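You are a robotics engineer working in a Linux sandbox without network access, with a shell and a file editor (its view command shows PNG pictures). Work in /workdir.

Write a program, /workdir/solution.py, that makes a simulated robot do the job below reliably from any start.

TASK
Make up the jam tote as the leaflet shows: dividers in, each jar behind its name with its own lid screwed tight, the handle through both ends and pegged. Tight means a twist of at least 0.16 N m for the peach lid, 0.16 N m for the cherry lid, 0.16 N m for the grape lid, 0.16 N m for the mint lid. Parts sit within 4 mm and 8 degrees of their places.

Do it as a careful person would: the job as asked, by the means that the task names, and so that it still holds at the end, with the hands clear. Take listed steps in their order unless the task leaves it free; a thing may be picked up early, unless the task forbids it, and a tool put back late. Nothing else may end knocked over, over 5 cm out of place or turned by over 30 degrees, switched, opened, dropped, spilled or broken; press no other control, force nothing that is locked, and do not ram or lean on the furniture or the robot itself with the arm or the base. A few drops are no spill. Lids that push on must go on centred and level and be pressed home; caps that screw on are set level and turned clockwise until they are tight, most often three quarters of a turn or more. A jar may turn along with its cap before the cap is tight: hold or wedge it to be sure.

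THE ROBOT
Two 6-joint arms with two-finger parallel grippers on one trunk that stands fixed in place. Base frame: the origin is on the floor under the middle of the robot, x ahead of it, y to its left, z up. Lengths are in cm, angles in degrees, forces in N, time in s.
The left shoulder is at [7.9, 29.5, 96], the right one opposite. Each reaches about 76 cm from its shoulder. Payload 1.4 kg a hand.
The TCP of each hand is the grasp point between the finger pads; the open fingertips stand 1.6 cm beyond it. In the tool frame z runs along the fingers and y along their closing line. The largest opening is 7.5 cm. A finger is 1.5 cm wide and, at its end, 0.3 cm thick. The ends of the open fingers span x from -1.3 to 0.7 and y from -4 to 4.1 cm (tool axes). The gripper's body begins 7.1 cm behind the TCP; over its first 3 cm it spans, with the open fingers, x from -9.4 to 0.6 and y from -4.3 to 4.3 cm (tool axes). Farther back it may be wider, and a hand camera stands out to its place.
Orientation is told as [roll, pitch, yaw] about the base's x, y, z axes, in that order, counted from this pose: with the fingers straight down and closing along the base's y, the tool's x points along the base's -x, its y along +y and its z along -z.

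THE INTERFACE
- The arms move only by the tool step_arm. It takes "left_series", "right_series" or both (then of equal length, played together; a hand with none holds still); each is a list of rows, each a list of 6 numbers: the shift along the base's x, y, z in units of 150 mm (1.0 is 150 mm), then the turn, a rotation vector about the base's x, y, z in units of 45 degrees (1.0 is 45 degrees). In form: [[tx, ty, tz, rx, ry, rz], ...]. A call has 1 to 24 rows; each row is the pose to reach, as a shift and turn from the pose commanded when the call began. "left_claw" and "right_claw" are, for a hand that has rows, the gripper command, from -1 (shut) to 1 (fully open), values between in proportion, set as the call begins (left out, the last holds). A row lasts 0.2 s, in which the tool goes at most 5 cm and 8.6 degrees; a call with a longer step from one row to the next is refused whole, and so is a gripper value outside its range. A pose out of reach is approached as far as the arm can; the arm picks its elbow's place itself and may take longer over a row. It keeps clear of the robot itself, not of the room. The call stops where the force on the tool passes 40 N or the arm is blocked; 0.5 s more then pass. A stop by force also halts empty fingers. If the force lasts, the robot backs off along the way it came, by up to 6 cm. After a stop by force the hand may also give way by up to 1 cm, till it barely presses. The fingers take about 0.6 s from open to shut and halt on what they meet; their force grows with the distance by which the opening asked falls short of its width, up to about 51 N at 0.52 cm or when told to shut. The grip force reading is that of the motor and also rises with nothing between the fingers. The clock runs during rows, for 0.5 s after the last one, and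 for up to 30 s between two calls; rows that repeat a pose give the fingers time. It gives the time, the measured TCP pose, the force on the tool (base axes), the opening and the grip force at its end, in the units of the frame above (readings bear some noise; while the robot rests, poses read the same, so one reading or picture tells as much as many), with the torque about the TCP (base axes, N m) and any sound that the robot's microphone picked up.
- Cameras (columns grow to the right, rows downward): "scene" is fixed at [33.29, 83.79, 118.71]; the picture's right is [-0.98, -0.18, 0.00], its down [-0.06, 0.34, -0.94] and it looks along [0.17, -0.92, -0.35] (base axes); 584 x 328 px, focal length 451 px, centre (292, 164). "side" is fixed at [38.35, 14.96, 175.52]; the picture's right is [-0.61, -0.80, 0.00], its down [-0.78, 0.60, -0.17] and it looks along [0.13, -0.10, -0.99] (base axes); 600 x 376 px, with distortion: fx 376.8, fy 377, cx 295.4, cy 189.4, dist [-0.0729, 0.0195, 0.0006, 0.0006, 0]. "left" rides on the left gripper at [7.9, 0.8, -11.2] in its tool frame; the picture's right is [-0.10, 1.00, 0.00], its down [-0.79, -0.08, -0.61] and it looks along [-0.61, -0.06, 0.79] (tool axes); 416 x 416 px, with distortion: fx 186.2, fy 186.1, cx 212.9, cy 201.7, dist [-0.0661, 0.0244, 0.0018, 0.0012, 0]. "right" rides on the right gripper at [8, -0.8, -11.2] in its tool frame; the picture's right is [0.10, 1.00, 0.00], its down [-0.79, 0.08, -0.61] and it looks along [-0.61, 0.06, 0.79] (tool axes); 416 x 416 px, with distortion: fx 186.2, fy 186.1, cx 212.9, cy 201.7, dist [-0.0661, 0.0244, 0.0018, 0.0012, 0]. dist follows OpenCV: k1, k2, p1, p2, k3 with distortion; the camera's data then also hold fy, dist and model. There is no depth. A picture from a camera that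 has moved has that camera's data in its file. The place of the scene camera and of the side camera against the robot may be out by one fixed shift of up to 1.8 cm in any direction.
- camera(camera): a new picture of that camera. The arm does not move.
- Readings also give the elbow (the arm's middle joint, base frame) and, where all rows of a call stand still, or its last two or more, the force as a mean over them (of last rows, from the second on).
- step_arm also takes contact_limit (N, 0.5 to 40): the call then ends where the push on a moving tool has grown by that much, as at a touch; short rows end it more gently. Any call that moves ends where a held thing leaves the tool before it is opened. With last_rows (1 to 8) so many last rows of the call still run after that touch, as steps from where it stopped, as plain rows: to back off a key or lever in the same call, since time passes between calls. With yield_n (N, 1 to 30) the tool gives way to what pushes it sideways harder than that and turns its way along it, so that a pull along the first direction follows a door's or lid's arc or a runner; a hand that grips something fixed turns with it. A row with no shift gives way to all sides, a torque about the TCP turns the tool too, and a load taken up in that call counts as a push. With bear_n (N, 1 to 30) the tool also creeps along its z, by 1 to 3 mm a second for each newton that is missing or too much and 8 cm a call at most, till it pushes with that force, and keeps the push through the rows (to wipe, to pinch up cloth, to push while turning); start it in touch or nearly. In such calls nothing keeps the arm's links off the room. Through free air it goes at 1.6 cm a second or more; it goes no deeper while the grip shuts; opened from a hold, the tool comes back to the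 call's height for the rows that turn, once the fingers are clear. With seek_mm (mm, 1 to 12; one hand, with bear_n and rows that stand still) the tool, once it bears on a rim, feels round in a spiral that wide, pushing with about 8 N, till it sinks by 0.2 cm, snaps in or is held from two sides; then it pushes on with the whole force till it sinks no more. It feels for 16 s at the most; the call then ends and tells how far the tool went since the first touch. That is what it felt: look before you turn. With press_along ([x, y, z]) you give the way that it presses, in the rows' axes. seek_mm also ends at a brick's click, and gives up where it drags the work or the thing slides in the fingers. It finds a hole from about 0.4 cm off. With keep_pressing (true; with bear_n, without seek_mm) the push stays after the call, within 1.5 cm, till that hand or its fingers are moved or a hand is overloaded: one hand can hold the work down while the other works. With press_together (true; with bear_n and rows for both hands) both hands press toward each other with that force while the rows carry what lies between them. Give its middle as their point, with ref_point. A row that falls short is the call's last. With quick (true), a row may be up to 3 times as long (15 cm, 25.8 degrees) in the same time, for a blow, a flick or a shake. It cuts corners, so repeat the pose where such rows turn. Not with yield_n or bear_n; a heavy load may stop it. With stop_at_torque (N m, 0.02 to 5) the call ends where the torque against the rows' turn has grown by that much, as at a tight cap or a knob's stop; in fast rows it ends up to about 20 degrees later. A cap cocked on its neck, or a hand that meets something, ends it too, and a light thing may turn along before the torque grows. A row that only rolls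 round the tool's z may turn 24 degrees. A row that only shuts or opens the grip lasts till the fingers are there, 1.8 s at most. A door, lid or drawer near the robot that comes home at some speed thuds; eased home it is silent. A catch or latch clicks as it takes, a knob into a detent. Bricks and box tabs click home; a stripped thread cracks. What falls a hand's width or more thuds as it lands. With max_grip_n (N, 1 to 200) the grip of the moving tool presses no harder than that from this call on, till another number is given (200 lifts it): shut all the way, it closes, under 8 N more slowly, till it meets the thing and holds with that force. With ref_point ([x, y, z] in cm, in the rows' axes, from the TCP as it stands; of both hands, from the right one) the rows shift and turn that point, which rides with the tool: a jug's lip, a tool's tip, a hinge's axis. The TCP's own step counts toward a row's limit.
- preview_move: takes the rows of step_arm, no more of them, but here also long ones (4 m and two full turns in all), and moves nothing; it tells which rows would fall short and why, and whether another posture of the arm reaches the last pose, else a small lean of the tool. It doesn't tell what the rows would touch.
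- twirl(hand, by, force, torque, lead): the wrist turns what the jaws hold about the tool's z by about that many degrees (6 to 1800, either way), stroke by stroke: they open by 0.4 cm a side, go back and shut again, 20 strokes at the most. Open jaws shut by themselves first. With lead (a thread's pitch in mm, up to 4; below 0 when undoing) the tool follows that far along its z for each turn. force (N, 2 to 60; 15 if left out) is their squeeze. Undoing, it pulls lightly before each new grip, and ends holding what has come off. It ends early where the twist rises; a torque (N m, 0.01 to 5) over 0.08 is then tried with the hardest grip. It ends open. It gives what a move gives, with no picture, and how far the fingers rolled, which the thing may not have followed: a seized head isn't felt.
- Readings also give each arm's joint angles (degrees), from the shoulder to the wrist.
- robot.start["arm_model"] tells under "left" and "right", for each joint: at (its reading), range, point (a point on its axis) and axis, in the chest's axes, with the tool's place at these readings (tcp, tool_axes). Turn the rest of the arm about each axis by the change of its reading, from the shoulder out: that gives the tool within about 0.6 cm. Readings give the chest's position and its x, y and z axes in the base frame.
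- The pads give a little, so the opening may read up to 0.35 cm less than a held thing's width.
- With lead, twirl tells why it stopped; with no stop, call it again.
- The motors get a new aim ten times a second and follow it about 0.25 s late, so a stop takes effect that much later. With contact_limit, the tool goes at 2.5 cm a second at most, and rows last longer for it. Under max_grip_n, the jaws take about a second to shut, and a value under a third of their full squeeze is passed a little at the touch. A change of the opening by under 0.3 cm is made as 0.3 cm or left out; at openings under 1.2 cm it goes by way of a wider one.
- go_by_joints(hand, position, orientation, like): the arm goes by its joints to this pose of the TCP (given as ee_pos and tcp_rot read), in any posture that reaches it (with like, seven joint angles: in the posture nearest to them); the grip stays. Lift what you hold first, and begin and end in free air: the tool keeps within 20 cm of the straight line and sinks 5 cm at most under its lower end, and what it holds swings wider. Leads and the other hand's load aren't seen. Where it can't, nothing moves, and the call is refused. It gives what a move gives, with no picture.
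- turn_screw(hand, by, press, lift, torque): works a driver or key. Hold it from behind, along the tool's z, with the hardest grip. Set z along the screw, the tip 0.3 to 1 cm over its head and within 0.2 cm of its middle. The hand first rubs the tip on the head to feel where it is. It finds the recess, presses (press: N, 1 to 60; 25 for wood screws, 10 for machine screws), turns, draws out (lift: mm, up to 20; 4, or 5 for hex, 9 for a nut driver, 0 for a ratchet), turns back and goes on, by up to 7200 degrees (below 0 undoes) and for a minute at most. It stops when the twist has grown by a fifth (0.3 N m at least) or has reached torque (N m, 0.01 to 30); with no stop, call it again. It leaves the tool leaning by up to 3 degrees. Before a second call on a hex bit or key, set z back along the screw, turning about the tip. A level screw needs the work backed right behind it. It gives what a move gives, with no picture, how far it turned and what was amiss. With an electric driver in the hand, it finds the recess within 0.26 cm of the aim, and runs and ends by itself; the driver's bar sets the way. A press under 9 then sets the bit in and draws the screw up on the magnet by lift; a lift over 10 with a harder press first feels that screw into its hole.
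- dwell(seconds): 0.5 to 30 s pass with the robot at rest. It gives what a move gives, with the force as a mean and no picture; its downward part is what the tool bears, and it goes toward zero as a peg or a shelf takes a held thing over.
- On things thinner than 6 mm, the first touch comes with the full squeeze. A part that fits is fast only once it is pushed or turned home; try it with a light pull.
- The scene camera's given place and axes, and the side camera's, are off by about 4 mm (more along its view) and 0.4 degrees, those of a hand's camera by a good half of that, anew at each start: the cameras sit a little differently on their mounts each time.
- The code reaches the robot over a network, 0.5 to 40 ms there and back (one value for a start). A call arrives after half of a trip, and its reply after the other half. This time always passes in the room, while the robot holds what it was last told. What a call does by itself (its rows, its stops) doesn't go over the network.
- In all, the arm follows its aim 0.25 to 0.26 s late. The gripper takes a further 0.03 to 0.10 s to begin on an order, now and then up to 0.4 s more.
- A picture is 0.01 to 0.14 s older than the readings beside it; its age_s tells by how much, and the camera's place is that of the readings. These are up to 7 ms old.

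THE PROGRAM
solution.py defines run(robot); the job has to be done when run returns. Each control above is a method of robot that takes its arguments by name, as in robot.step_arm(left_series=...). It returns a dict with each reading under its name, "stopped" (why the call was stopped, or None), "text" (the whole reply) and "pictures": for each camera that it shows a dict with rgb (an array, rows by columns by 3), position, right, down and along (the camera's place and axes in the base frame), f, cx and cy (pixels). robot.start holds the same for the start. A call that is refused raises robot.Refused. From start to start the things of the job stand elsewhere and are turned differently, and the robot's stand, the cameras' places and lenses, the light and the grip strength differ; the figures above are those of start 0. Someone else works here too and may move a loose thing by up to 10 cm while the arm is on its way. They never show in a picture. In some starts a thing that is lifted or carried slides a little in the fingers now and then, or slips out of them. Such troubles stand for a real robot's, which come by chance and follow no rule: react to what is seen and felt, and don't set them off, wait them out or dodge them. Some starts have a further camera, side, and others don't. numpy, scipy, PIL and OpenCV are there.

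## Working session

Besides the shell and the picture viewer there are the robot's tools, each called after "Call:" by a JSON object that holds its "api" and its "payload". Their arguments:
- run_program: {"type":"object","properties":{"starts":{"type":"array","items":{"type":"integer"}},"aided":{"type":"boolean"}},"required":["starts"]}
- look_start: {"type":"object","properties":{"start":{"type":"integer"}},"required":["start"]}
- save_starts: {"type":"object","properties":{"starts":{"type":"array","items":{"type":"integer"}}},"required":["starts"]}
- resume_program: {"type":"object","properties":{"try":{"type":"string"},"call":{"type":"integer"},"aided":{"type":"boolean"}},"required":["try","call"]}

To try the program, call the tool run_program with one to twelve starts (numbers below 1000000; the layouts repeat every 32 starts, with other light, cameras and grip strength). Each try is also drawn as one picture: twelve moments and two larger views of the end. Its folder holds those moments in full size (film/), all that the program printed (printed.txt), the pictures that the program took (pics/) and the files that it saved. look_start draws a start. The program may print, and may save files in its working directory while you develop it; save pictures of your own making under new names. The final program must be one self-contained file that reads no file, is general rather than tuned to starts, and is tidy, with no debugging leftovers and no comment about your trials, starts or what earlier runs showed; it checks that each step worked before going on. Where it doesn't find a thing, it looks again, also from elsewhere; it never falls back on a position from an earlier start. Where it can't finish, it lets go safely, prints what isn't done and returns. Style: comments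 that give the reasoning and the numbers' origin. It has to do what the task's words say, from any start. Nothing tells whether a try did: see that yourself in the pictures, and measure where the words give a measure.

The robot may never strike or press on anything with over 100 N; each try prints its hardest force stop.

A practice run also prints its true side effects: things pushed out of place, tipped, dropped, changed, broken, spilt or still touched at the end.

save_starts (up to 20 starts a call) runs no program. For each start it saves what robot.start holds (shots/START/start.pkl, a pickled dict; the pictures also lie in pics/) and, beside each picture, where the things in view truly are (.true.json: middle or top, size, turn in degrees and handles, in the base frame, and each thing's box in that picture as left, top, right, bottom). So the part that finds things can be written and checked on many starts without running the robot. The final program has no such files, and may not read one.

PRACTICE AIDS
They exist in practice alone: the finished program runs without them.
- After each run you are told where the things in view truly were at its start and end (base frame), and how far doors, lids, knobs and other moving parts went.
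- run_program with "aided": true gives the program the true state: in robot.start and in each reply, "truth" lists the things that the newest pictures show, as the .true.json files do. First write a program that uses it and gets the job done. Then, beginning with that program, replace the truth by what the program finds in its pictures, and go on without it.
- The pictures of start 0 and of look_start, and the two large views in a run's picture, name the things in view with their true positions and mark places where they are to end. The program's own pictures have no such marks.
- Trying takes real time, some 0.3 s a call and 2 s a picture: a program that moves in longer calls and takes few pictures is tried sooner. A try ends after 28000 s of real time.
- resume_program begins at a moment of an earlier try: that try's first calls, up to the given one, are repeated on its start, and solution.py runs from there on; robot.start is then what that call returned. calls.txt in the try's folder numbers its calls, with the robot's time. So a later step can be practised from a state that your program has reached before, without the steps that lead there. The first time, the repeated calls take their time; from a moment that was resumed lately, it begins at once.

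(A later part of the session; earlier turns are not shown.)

View /workdir/tmp/a.png

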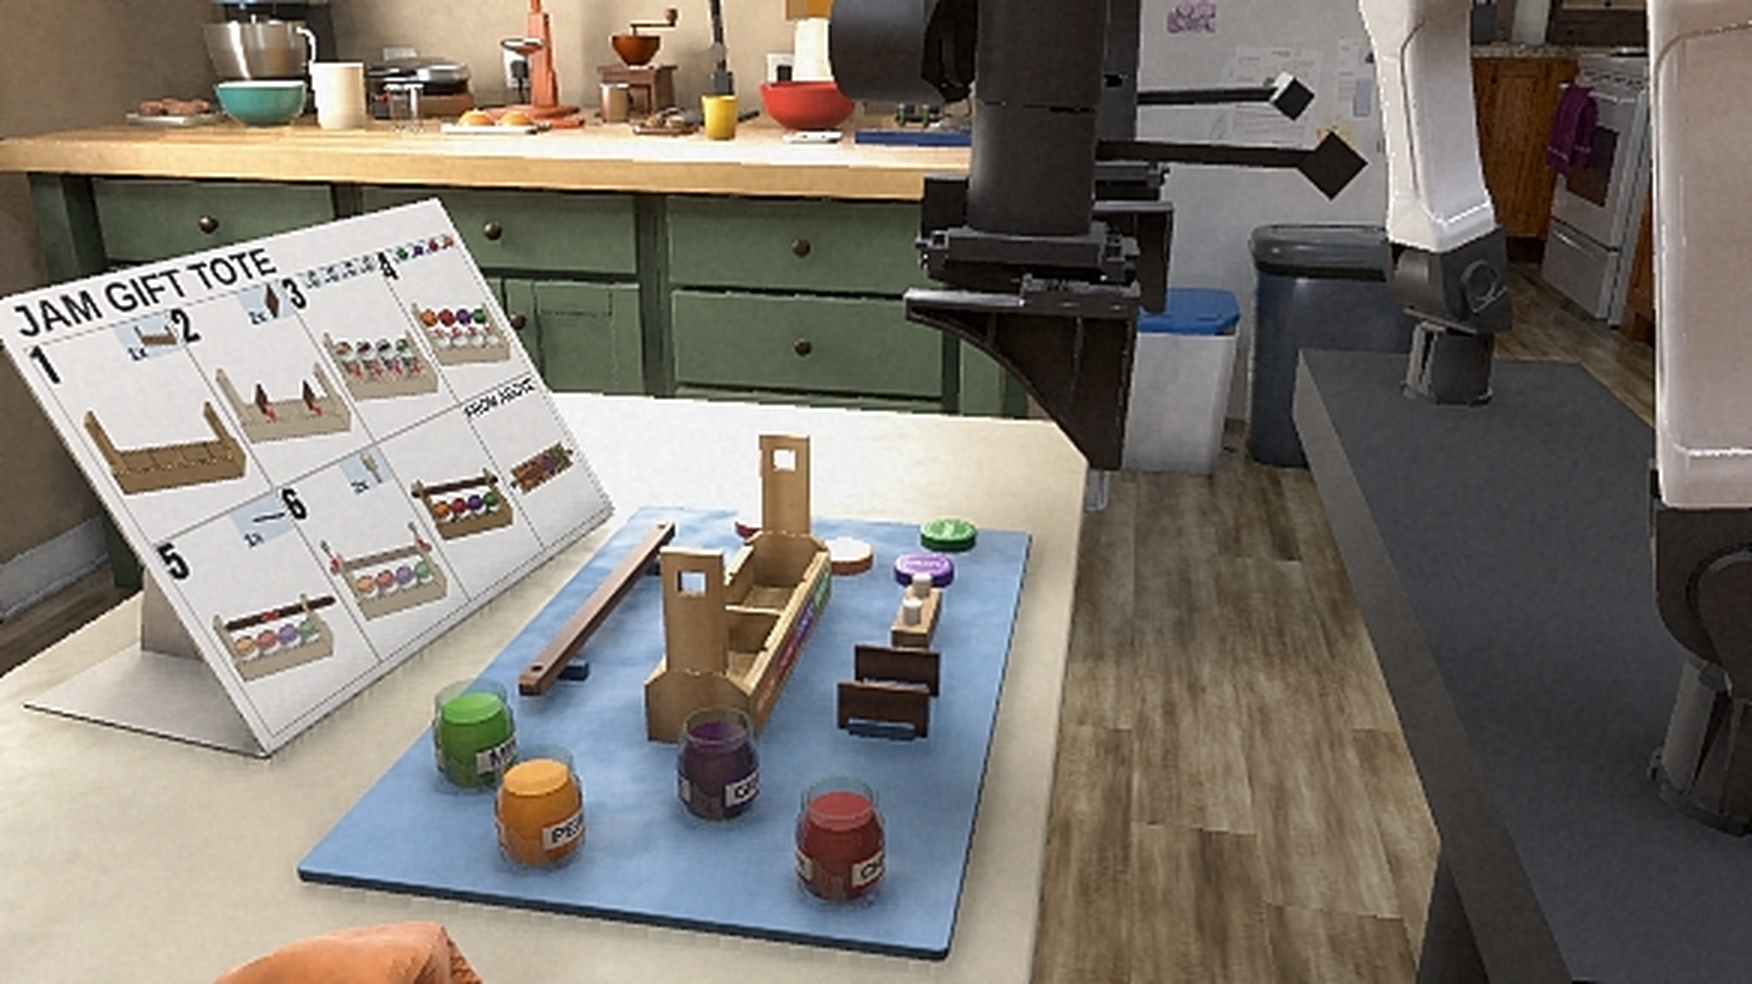

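View /workdir/tmp/b.png

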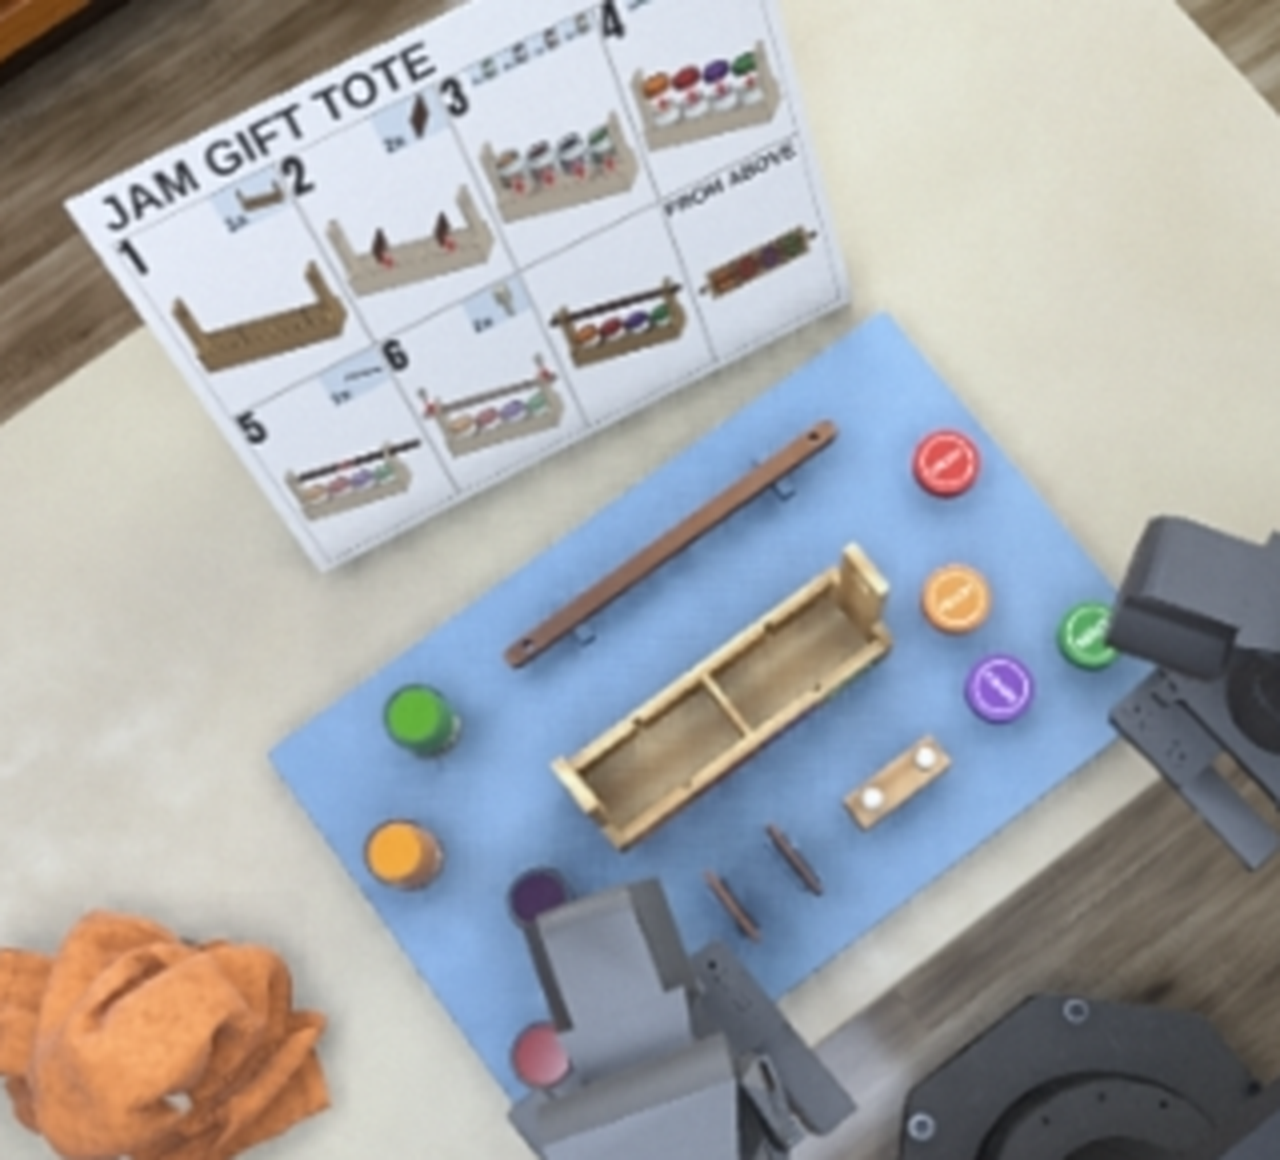

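```bash
cd /workdir; cat > tools/summ2.py <<'E'
import json,glob,pickle
import numpy as np
nom=None
for s in range(32):
    d=pickle.load(open(f'shots/{s}/start.pkl','rb'))
    th={}
    for f in sorted(glob.glob(f'shots/{s}/pics/*.true.json')):
        for t in json.load(open(f))['things']:
            th[(t['name'],tuple(t['centre']))]=t
    tote=[t for t in th.values() if t['name']=='wooden tote']
    c=np.array(tote[0]['centre']) if tote else None
    print('==',s,'tote',c,tote[0]['yaw'] if tote else None,'side',d['pictures']['side']['position'],d['pictures']['side']['f'],d['pictures']['side']['rgb'].shape, 'scene f',d['pictures']['scene']['f'])
    out=[]
    for k,t in sorted(th.items()):
        if t.get('yaw')!=-90.0 or t.get('tilt')!=0:
            out.append(f"{t['name']} {np.round(np.array(t['centre'])-(c if c is not None else 0),1)} {t.get('yaw')} {t.get('tilt')}")
    print('     ',' | '.join(out))
E
python3 tools/summ2.py
python3 -c "
from PIL import Image
for k in range(2):
  W=Image.new('RGB',(600*3,376*4))
  for i in range(12):
    W.paste(Image.open(f'shots/{k*12+i}/pics/000_side.png'),((i%3)*600,(i//3)*376))
  W.save(f'tmp/side{k}.png')
W=Image.new('RGB',(584*3,328*4))
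for i in range(12):
    W.paste(Image.open(f'shots/{i}/pics/000_scene.png'),((i%3)*584,(i//3)*328))
W.save(f'tmp/scene0.png')
"
```

```text
== 0 tote [56.   6.  81.1] -90.0 side [ 38.35  14.96 175.52] 376.8 (376, 600, 3) scene f 450.6
      grape lid [ -9.6 -15.5  -5.7] -173.0 0 | orange t-shirt [ 5.1 43.3 -3.9] None None
== 1 tote [56.  -4.  81.1] -90.0 side [ 20.47  19.89 174.97] 312.3 (376, 600, 3) scene f 450.6
      cherry jam jar [-12.3  21.3  -3.7] -106.0 0 | orange t-shirt [ 5.1 43.3 -3.9] None None
== 2 tote [56.  -4.  81.1] -90.0 side [ 42.84   1.74 178.88] 370.4 (376, 600, 3) scene f 393.7
      grape jam jar [-2.9 15.4 -3.7] 81.0 0 | grape lid [ -9.9 -16.1  -5.7] 139.0 0 | orange t-shirt [ 5.1 43.3 -3.9] None None
== 3 tote [56.   6.  81.1] -90.0 side [ 37.14  -9.48 182.21] 429.5 (376, 600, 3) scene f 450.6
      cherry jam jar [-11.5  21.1  -3.7] 159.0 0
== 4 tote [56.  -4.  81.1] -90.0 side [ 55.99  14.66 186.37] 474.2 (376, 600, 3) scene f 435.6
      grape jam jar [-2.1 15.6 -3.7] -111.0 0 | handle peg [-10.8  -2.1  -4.5] -98.0 1 | mint jam jar [12.2 15.8 -3.7] -31.0 0 | orange t-shirt [ 5.1 43.3 -3.9] None None
== 5 tote None None side [ 18.58 -17.36 183.35] 353.9 (376, 600, 3) scene f 450.6
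      grape lid [ 43.2 -18.3  75.4] -60.0 0 | handle peg [44.9 -5.9 76.6] -75.0 9 | orange t-shirt [61.1 39.3 77.2] None None
== 6 tote [56.  -4.  81.1] -90.0 side [ 28.    12.62 181.74] 357.9 (376, 600, 3) scene f 412.1
      grape lid [-10.3 -13.3  -5.7] -62.0 0 | orange t-shirt [ 5.1 43.3 -3.9] None None | peach jam jar [ 6.2 22.3 -3.7] -177.0 0
== 7 tote [56.  -4.  81.1] -90.0 side [ 28.42  19.51 176.15] 364.9 (376, 600, 3) scene f 450.6
      grape lid [-12.4 -15.8  -5.7] -85.0 0 | orange t-shirt [ 5.1 43.3 -3.9] None None
== 8 tote None None side [  6.03  47.78 164.34] 474.2 (376, 600, 3) scene f 450.6
      cherry jam jar [46.8 20.1 77.4] 71.0 0 | handle peg [46.5 -6.  76.6] 25.0 4 | orange t-shirt [61.1 39.3 77.2] None None
== 9 tote None None side [ 24.38 -23.54 184.25] 443.8 (376, 600, 3) scene f 450.6
      cherry lid [ 60.2 -24.7  75.4] -170.0 0 | handle peg [ 47.2 -12.3  76.6] -26.0 9 | handle peg [48.7 -7.1 75.4] -91.0 90 | orange t-shirt [61.1 39.3 77.2] None None
== 10 tote [56.  -9.  81.1] -90.0 side [ 20.62  23.83 176.87] 403.8 (376, 600, 3) scene f 450.6
      cherry jam jar [-12.9  24.3  -3.7] 81.0 0 | orange t-shirt [ 5.1 43.3 -3.9] None None
== 11 tote [56.  -4.  81.1] -90.0 side [ 31.67  21.89 181.15] 368.0 (376, 600, 3) scene f 420.9
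      handle peg [-7.  -9.7 -5.7] -61.0 90 | orange t-shirt [ 5.1 43.3 -3.9] None None | peach jam jar [ 4.7 23.9 -3.7] -177.0 0 | peach lid [ -1.7 -15.8  -5.7] 57.0 0
== 12 tote None None side [ 13.35  -0.26 183.69] 418.9 (376, 600, 3) scene f 450.6
      cherry lid [ 62.7 -31.7  75.4] -58.0 0 | orange t-shirt [61.1 34.3 77.2] None None | peach lid [ 53.3 -24.8  75.4] 101.0 0
== 13 tote [56.   6.  81.1] -90.0 side [ 34.13  34.46 177.71] 376.3 (376, 600, 3) scene f 421.5
      grape jam jar [-2.  18.6 -3.7] -85.0 0 | orange t-shirt [ 5.1 43.3 -3.9] None None | peach lid [ -3.9 -18.9  -5.7] -100.0 0
== 14 tote None None side [ 14.97   5.   182.34] 429.9 (376, 600, 3) scene f 450.6
      grape lid [ 45.6 -15.3  75.4] -70.0 0 | handle peg [47.  -1.2 76.6] 118.0 4 | orange t-shirt [61.1 44.3 77.2] None None
== 15 tote [56.  -9.  81.1] -90.0 side [ 32.76  19.96 178.64] 384.6 (376, 600, 3) scene f 450.6
      grape jam jar [-4.  18.9 -3.7] 68.0 0 | grape lid [ -9.8 -15.4  -5.7] -158.0 0 | orange t-shirt [ 5.1 43.3 -3.9] None None | peach jam jar [ 3.6 23.6 -3.7] 100.0 0
== 16 tote [56.  -4.  81.1] -90.0 side [ 26.05  32.21 172.92] 427.9 (376, 600, 3) scene f 398.4
      mint lid [-12.5 -23.   -5.7] 80.0 0 | orange t-shirt [ 5.1 43.3 -3.9] None None
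== 17 tote [56.  -9.  81.1] -90.0 side [ 30.64  27.45 175.48] 401.3 (376, 600, 3) scene f 450.6
      cherry jam jar [-9.7 24.  -3.7] -53.0 0 | grape jam jar [-1.7 18.7 -3.7] 124.0 0 | grape lid [ -9.2 -16.6  -5.7] 99.0 0 | orange t-shirt [ 5.1 43.3 -3.9] None None
== 18 tote None None side [ 27.59  -4.79 186.99] 409.9 (376, 600, 3) scene f 450.6
      cherry jam jar [46.9 21.7 77.4] 88.0 0 | handle peg [47.1 -3.2 76.6] -32.0 5 | mint jam jar [67.  16.3 77.4] -11.0 0 | orange t-shirt [61.1 44.3 77.2] None None | peach lid [ 52.2 -17.7  75.4] -50.0 0
== 19 tote [56.  -4.  81.1] -90.0 side [ 24.36  48.52 204.05] 474.2 (376, 600, 3) scene f 395.6
      cherry jam jar [-10.3  24.4  -3.7] -83.0 0 | orange t-shirt [ 5.1 43.3 -3.9] None None | peach jam jar [ 3.3 22.5 -3.7] 96.0 0
== 20 tote [56.   1.  81.1] -90.0 side [ 39.56 -16.65 171.37] 376.0 (376, 600, 3) scene f 411.5
      mint jam jar [12.  18.  -3.7] 117.0 0
== 21 tote None None side [ 64.27   0.87 190.48] 341.5 (376, 600, 3) scene f 450.6
      handle peg [47.   3.4 76.6] -43.0 1 | orange t-shirt [61.1 49.3 77.2] None None
== 22 tote [56.   6.  81.1] -90.0 side [ 27.16  -2.71 185.03] 427.9 (376, 600, 3) scene f 450.6
      cherry jam jar [-9.6 24.3 -3.7] 135.0 0
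== 23 tote [56.  -4.  81.1] -90.0 side [ 36.7    5.15 175.99] 372.6 (376, 600, 3) scene f 450.6
      cherry lid [  6.2 -21.7  -5.7] 94.0 0 | mint jam jar [12.1 15.5 -3.7] 147.0 0 | peach jam jar [ 5.8 23.3 -3.7] -28.0 0
== 24 tote [56.  -4.  81.1] -90.0 side [ 29.82  11.39 174.99] 410.0 (376, 600, 3) scene f 450.6
      cherry lid [  4.9 -21.2  -5.7] -32.0 0 | grape lid [-12.1 -13.3  -5.7] 61.0 0 | mint jam jar [11.2 15.1 -3.7] 122.0 0 | mint lid [-12.3 -22.4  -5.7] 91.0 0
== 25 tote [56.  -4.  81.1] -90.0 side [ 33.43  27.86 179.47] 385.8 (376, 600, 3) scene f 411.2
      orange t-shirt [ 5.1 43.3 -3.9] None None
== 26 tote [56.   6.  81.1] -90.0 side [ 23.6  -29.65 176.67] 474.2 (376, 600, 3) scene f 450.6
      grape jam jar [-2.5 18.9 -3.7] -122.0 0 | orange t-shirt [ 5.1 43.3 -3.9] None None | peach lid [ -2.  -17.9  -5.7] 144.0 0
== 27 tote None None side [ 34.94  -2.4  189.31] 334.1 (376, 600, 3) scene f 450.6
      grape jam jar [54.4 13.2 77.4] -84.0 0 | orange t-shirt [61.1 39.3 77.2] None None
== 28 tote [56.  -4.  81.1] -90.0 side [ 20.74  21.4  175.08] 304.9 (376, 600, 3) scene f 397.0
      grape lid [-13.  -13.1  -5.7] 163.0 0 | mint jam jar [10.8 14.9 -3.7] -151.0 0 | orange t-shirt [ 5.1 43.3 -3.9] None None
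== 29 tote None None side [ 16.02   9.2  183.36] 316.5 (376, 600, 3) scene f 450.6
      cherry jam jar [44.2 11.9 77.4] -102.0 0 | mint jam jar [68.3  6.6 77.4] -153.0 0 | mint lid [ 44.8 -31.   75.4] -91.0 0 | orange t-shirt [61.1 34.3 77.2] None None | peach jam jar [61.1 11.8 77.4] -103.0 0
== 30 tote [56.  -9.  81.1] -90.0 side [ 20.79  36.37 208.92] 474.2 (376, 600, 3) scene f 450.6
      cherry jam jar [-11.5  23.9  -3.7] 3.0 0 | orange t-shirt [ 5.1 43.3 -3.9] None None | peach jam jar [ 6.  24.  -3.7] -102.0 0
== 31 tote [56.   1.  81.1] -90.0 side [ 35.7   30.14 175.89] 415.6 (376, 600, 3) scene f 409.3
      cherry jam jar [-12.9  23.5  -3.7] 2.0 0 | grape jam jar [-4.3 18.6 -3.7] -58.0 0 | grape lid [-12.3 -13.9  -5.7] -138.0 0 | orange t-shirt [ 5.1 43.3 -3.9] None None
```

View /workdir/tmp/side0.png

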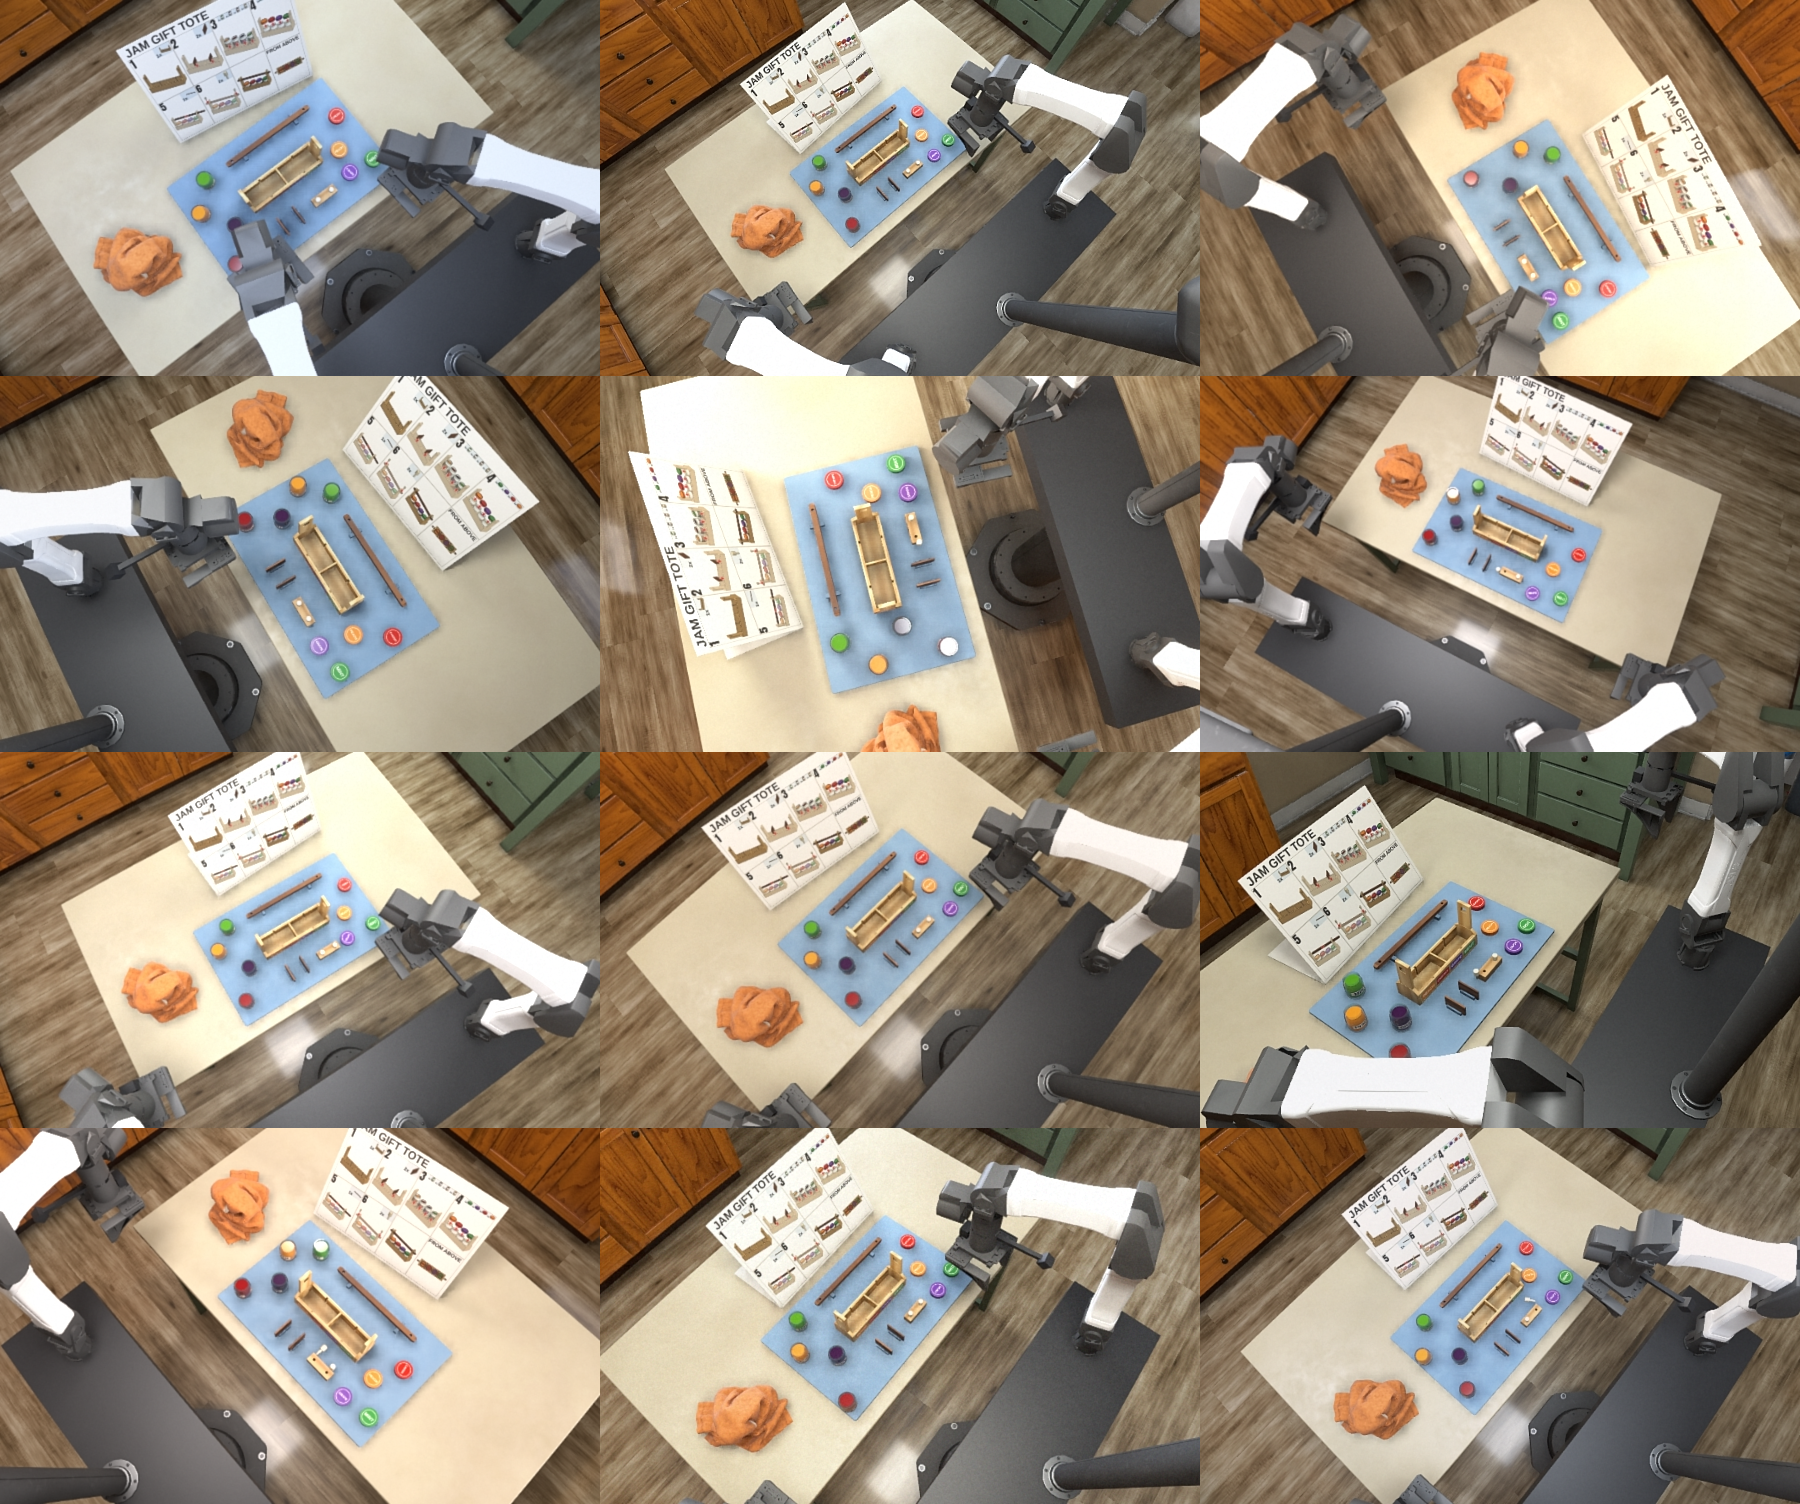

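View /workdir/tmp/scene0.png

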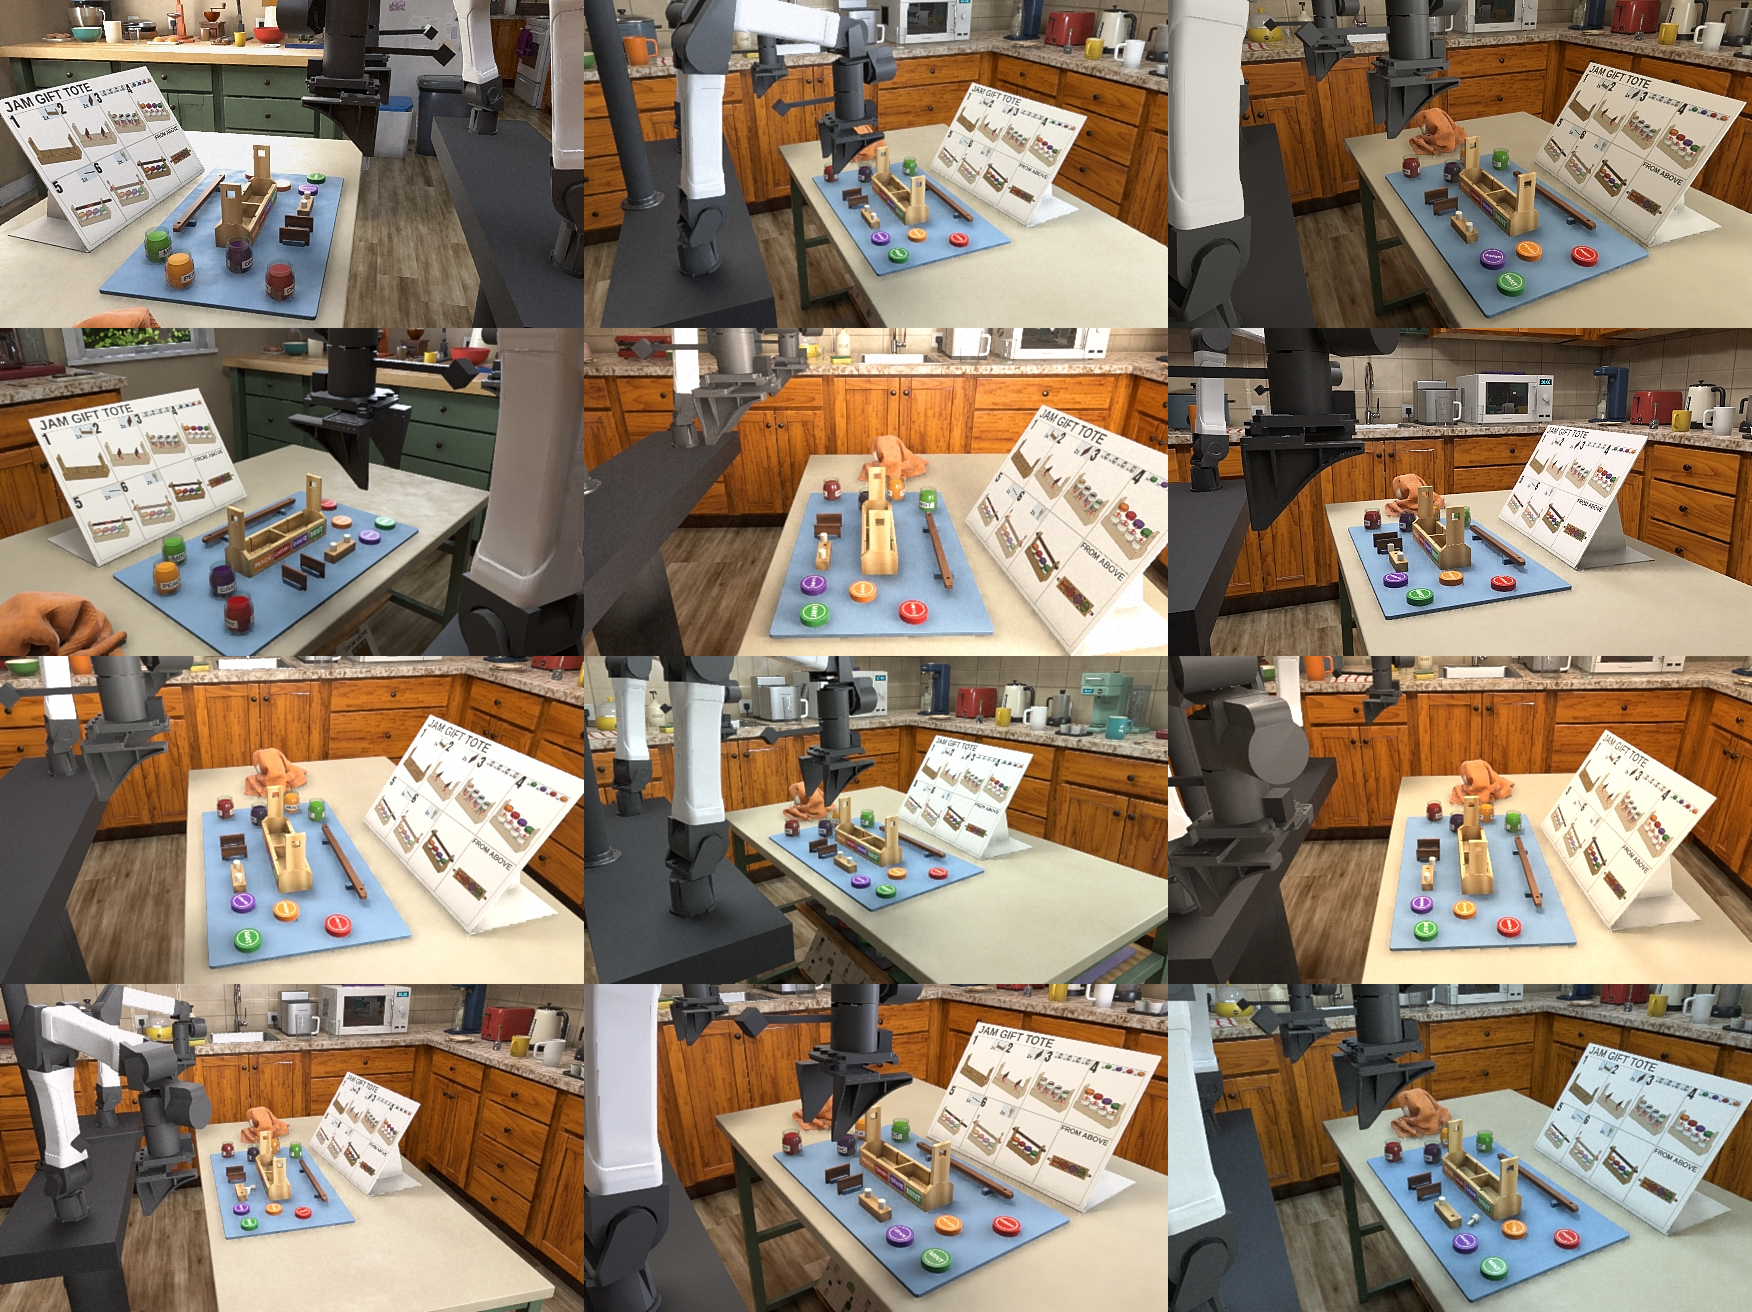

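Call:
{"api": "look_start", "payload": {"start": 9}}

```text
clock: 0.0
left_ee_pos: [27.75, 43.3, 98.04]
left_tcp_rot: [-0.6, 1.1, 0.8]
left_ft_force: [0.9, -0.8, -0.5]
left_wrist_torque: [0.06, 0.03, -0.02]
left_finger_gap: 7.5
left_gripper_force: 0.0
left_joint angles: [-27.1, 5.7, 0.0, 98.7, 76.8, 90.0, -26.3]
left_elbow: [10.1, 32.11, 122.29]
right_ee_pos: [24.36, -48.59, 98.03]
right_tcp_rot: [-0.3, -0.1, -0.6]
right_ft_force: [-0.1, 0.2, 0.6]
right_wrist_torque: [0.05, -0.02, 0.02]
right_finger_gap: 7.5
right_gripper_force: 0.1
right_joint angles: [-39.2, 4.7, 0.0, 99.7, 75.5, 90.2, -38.6]
right_elbow: [9.2, -32.61, 122.29]
chest position: [-0.0, -0.0, 95.99]
chest axes: [[1.0, -0.0004, 0.0], [0.0004, 1.0, 0.0], [0.0, 0.0, 1.0]]
pictures: runs/003_start9/pics/000_scene.png, runs/003_start9/pics/000_right.png, runs/003_start9/pics/000_left.png, runs/003_start9/pics/000_side.png
```

```bash
cd /workdir; python3 -c "
from PIL import Image
W=Image.new('RGB',(416*4,416*3))
for i in range(6):
    W.paste(Image.open(f'shots/{i}/pics/000_left.png'),(((2*i)%4)*416,(2*i//4)*416))
    W.paste(Image.open(f'shots/{i}/pics/000_right.png'),(((2*i+1)%4)*416,(2*i//4)*416))
W.save(f'tmp/hands.png')
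"; ls
```

```text
pics
runs
shots
start0
tmp
tools
```

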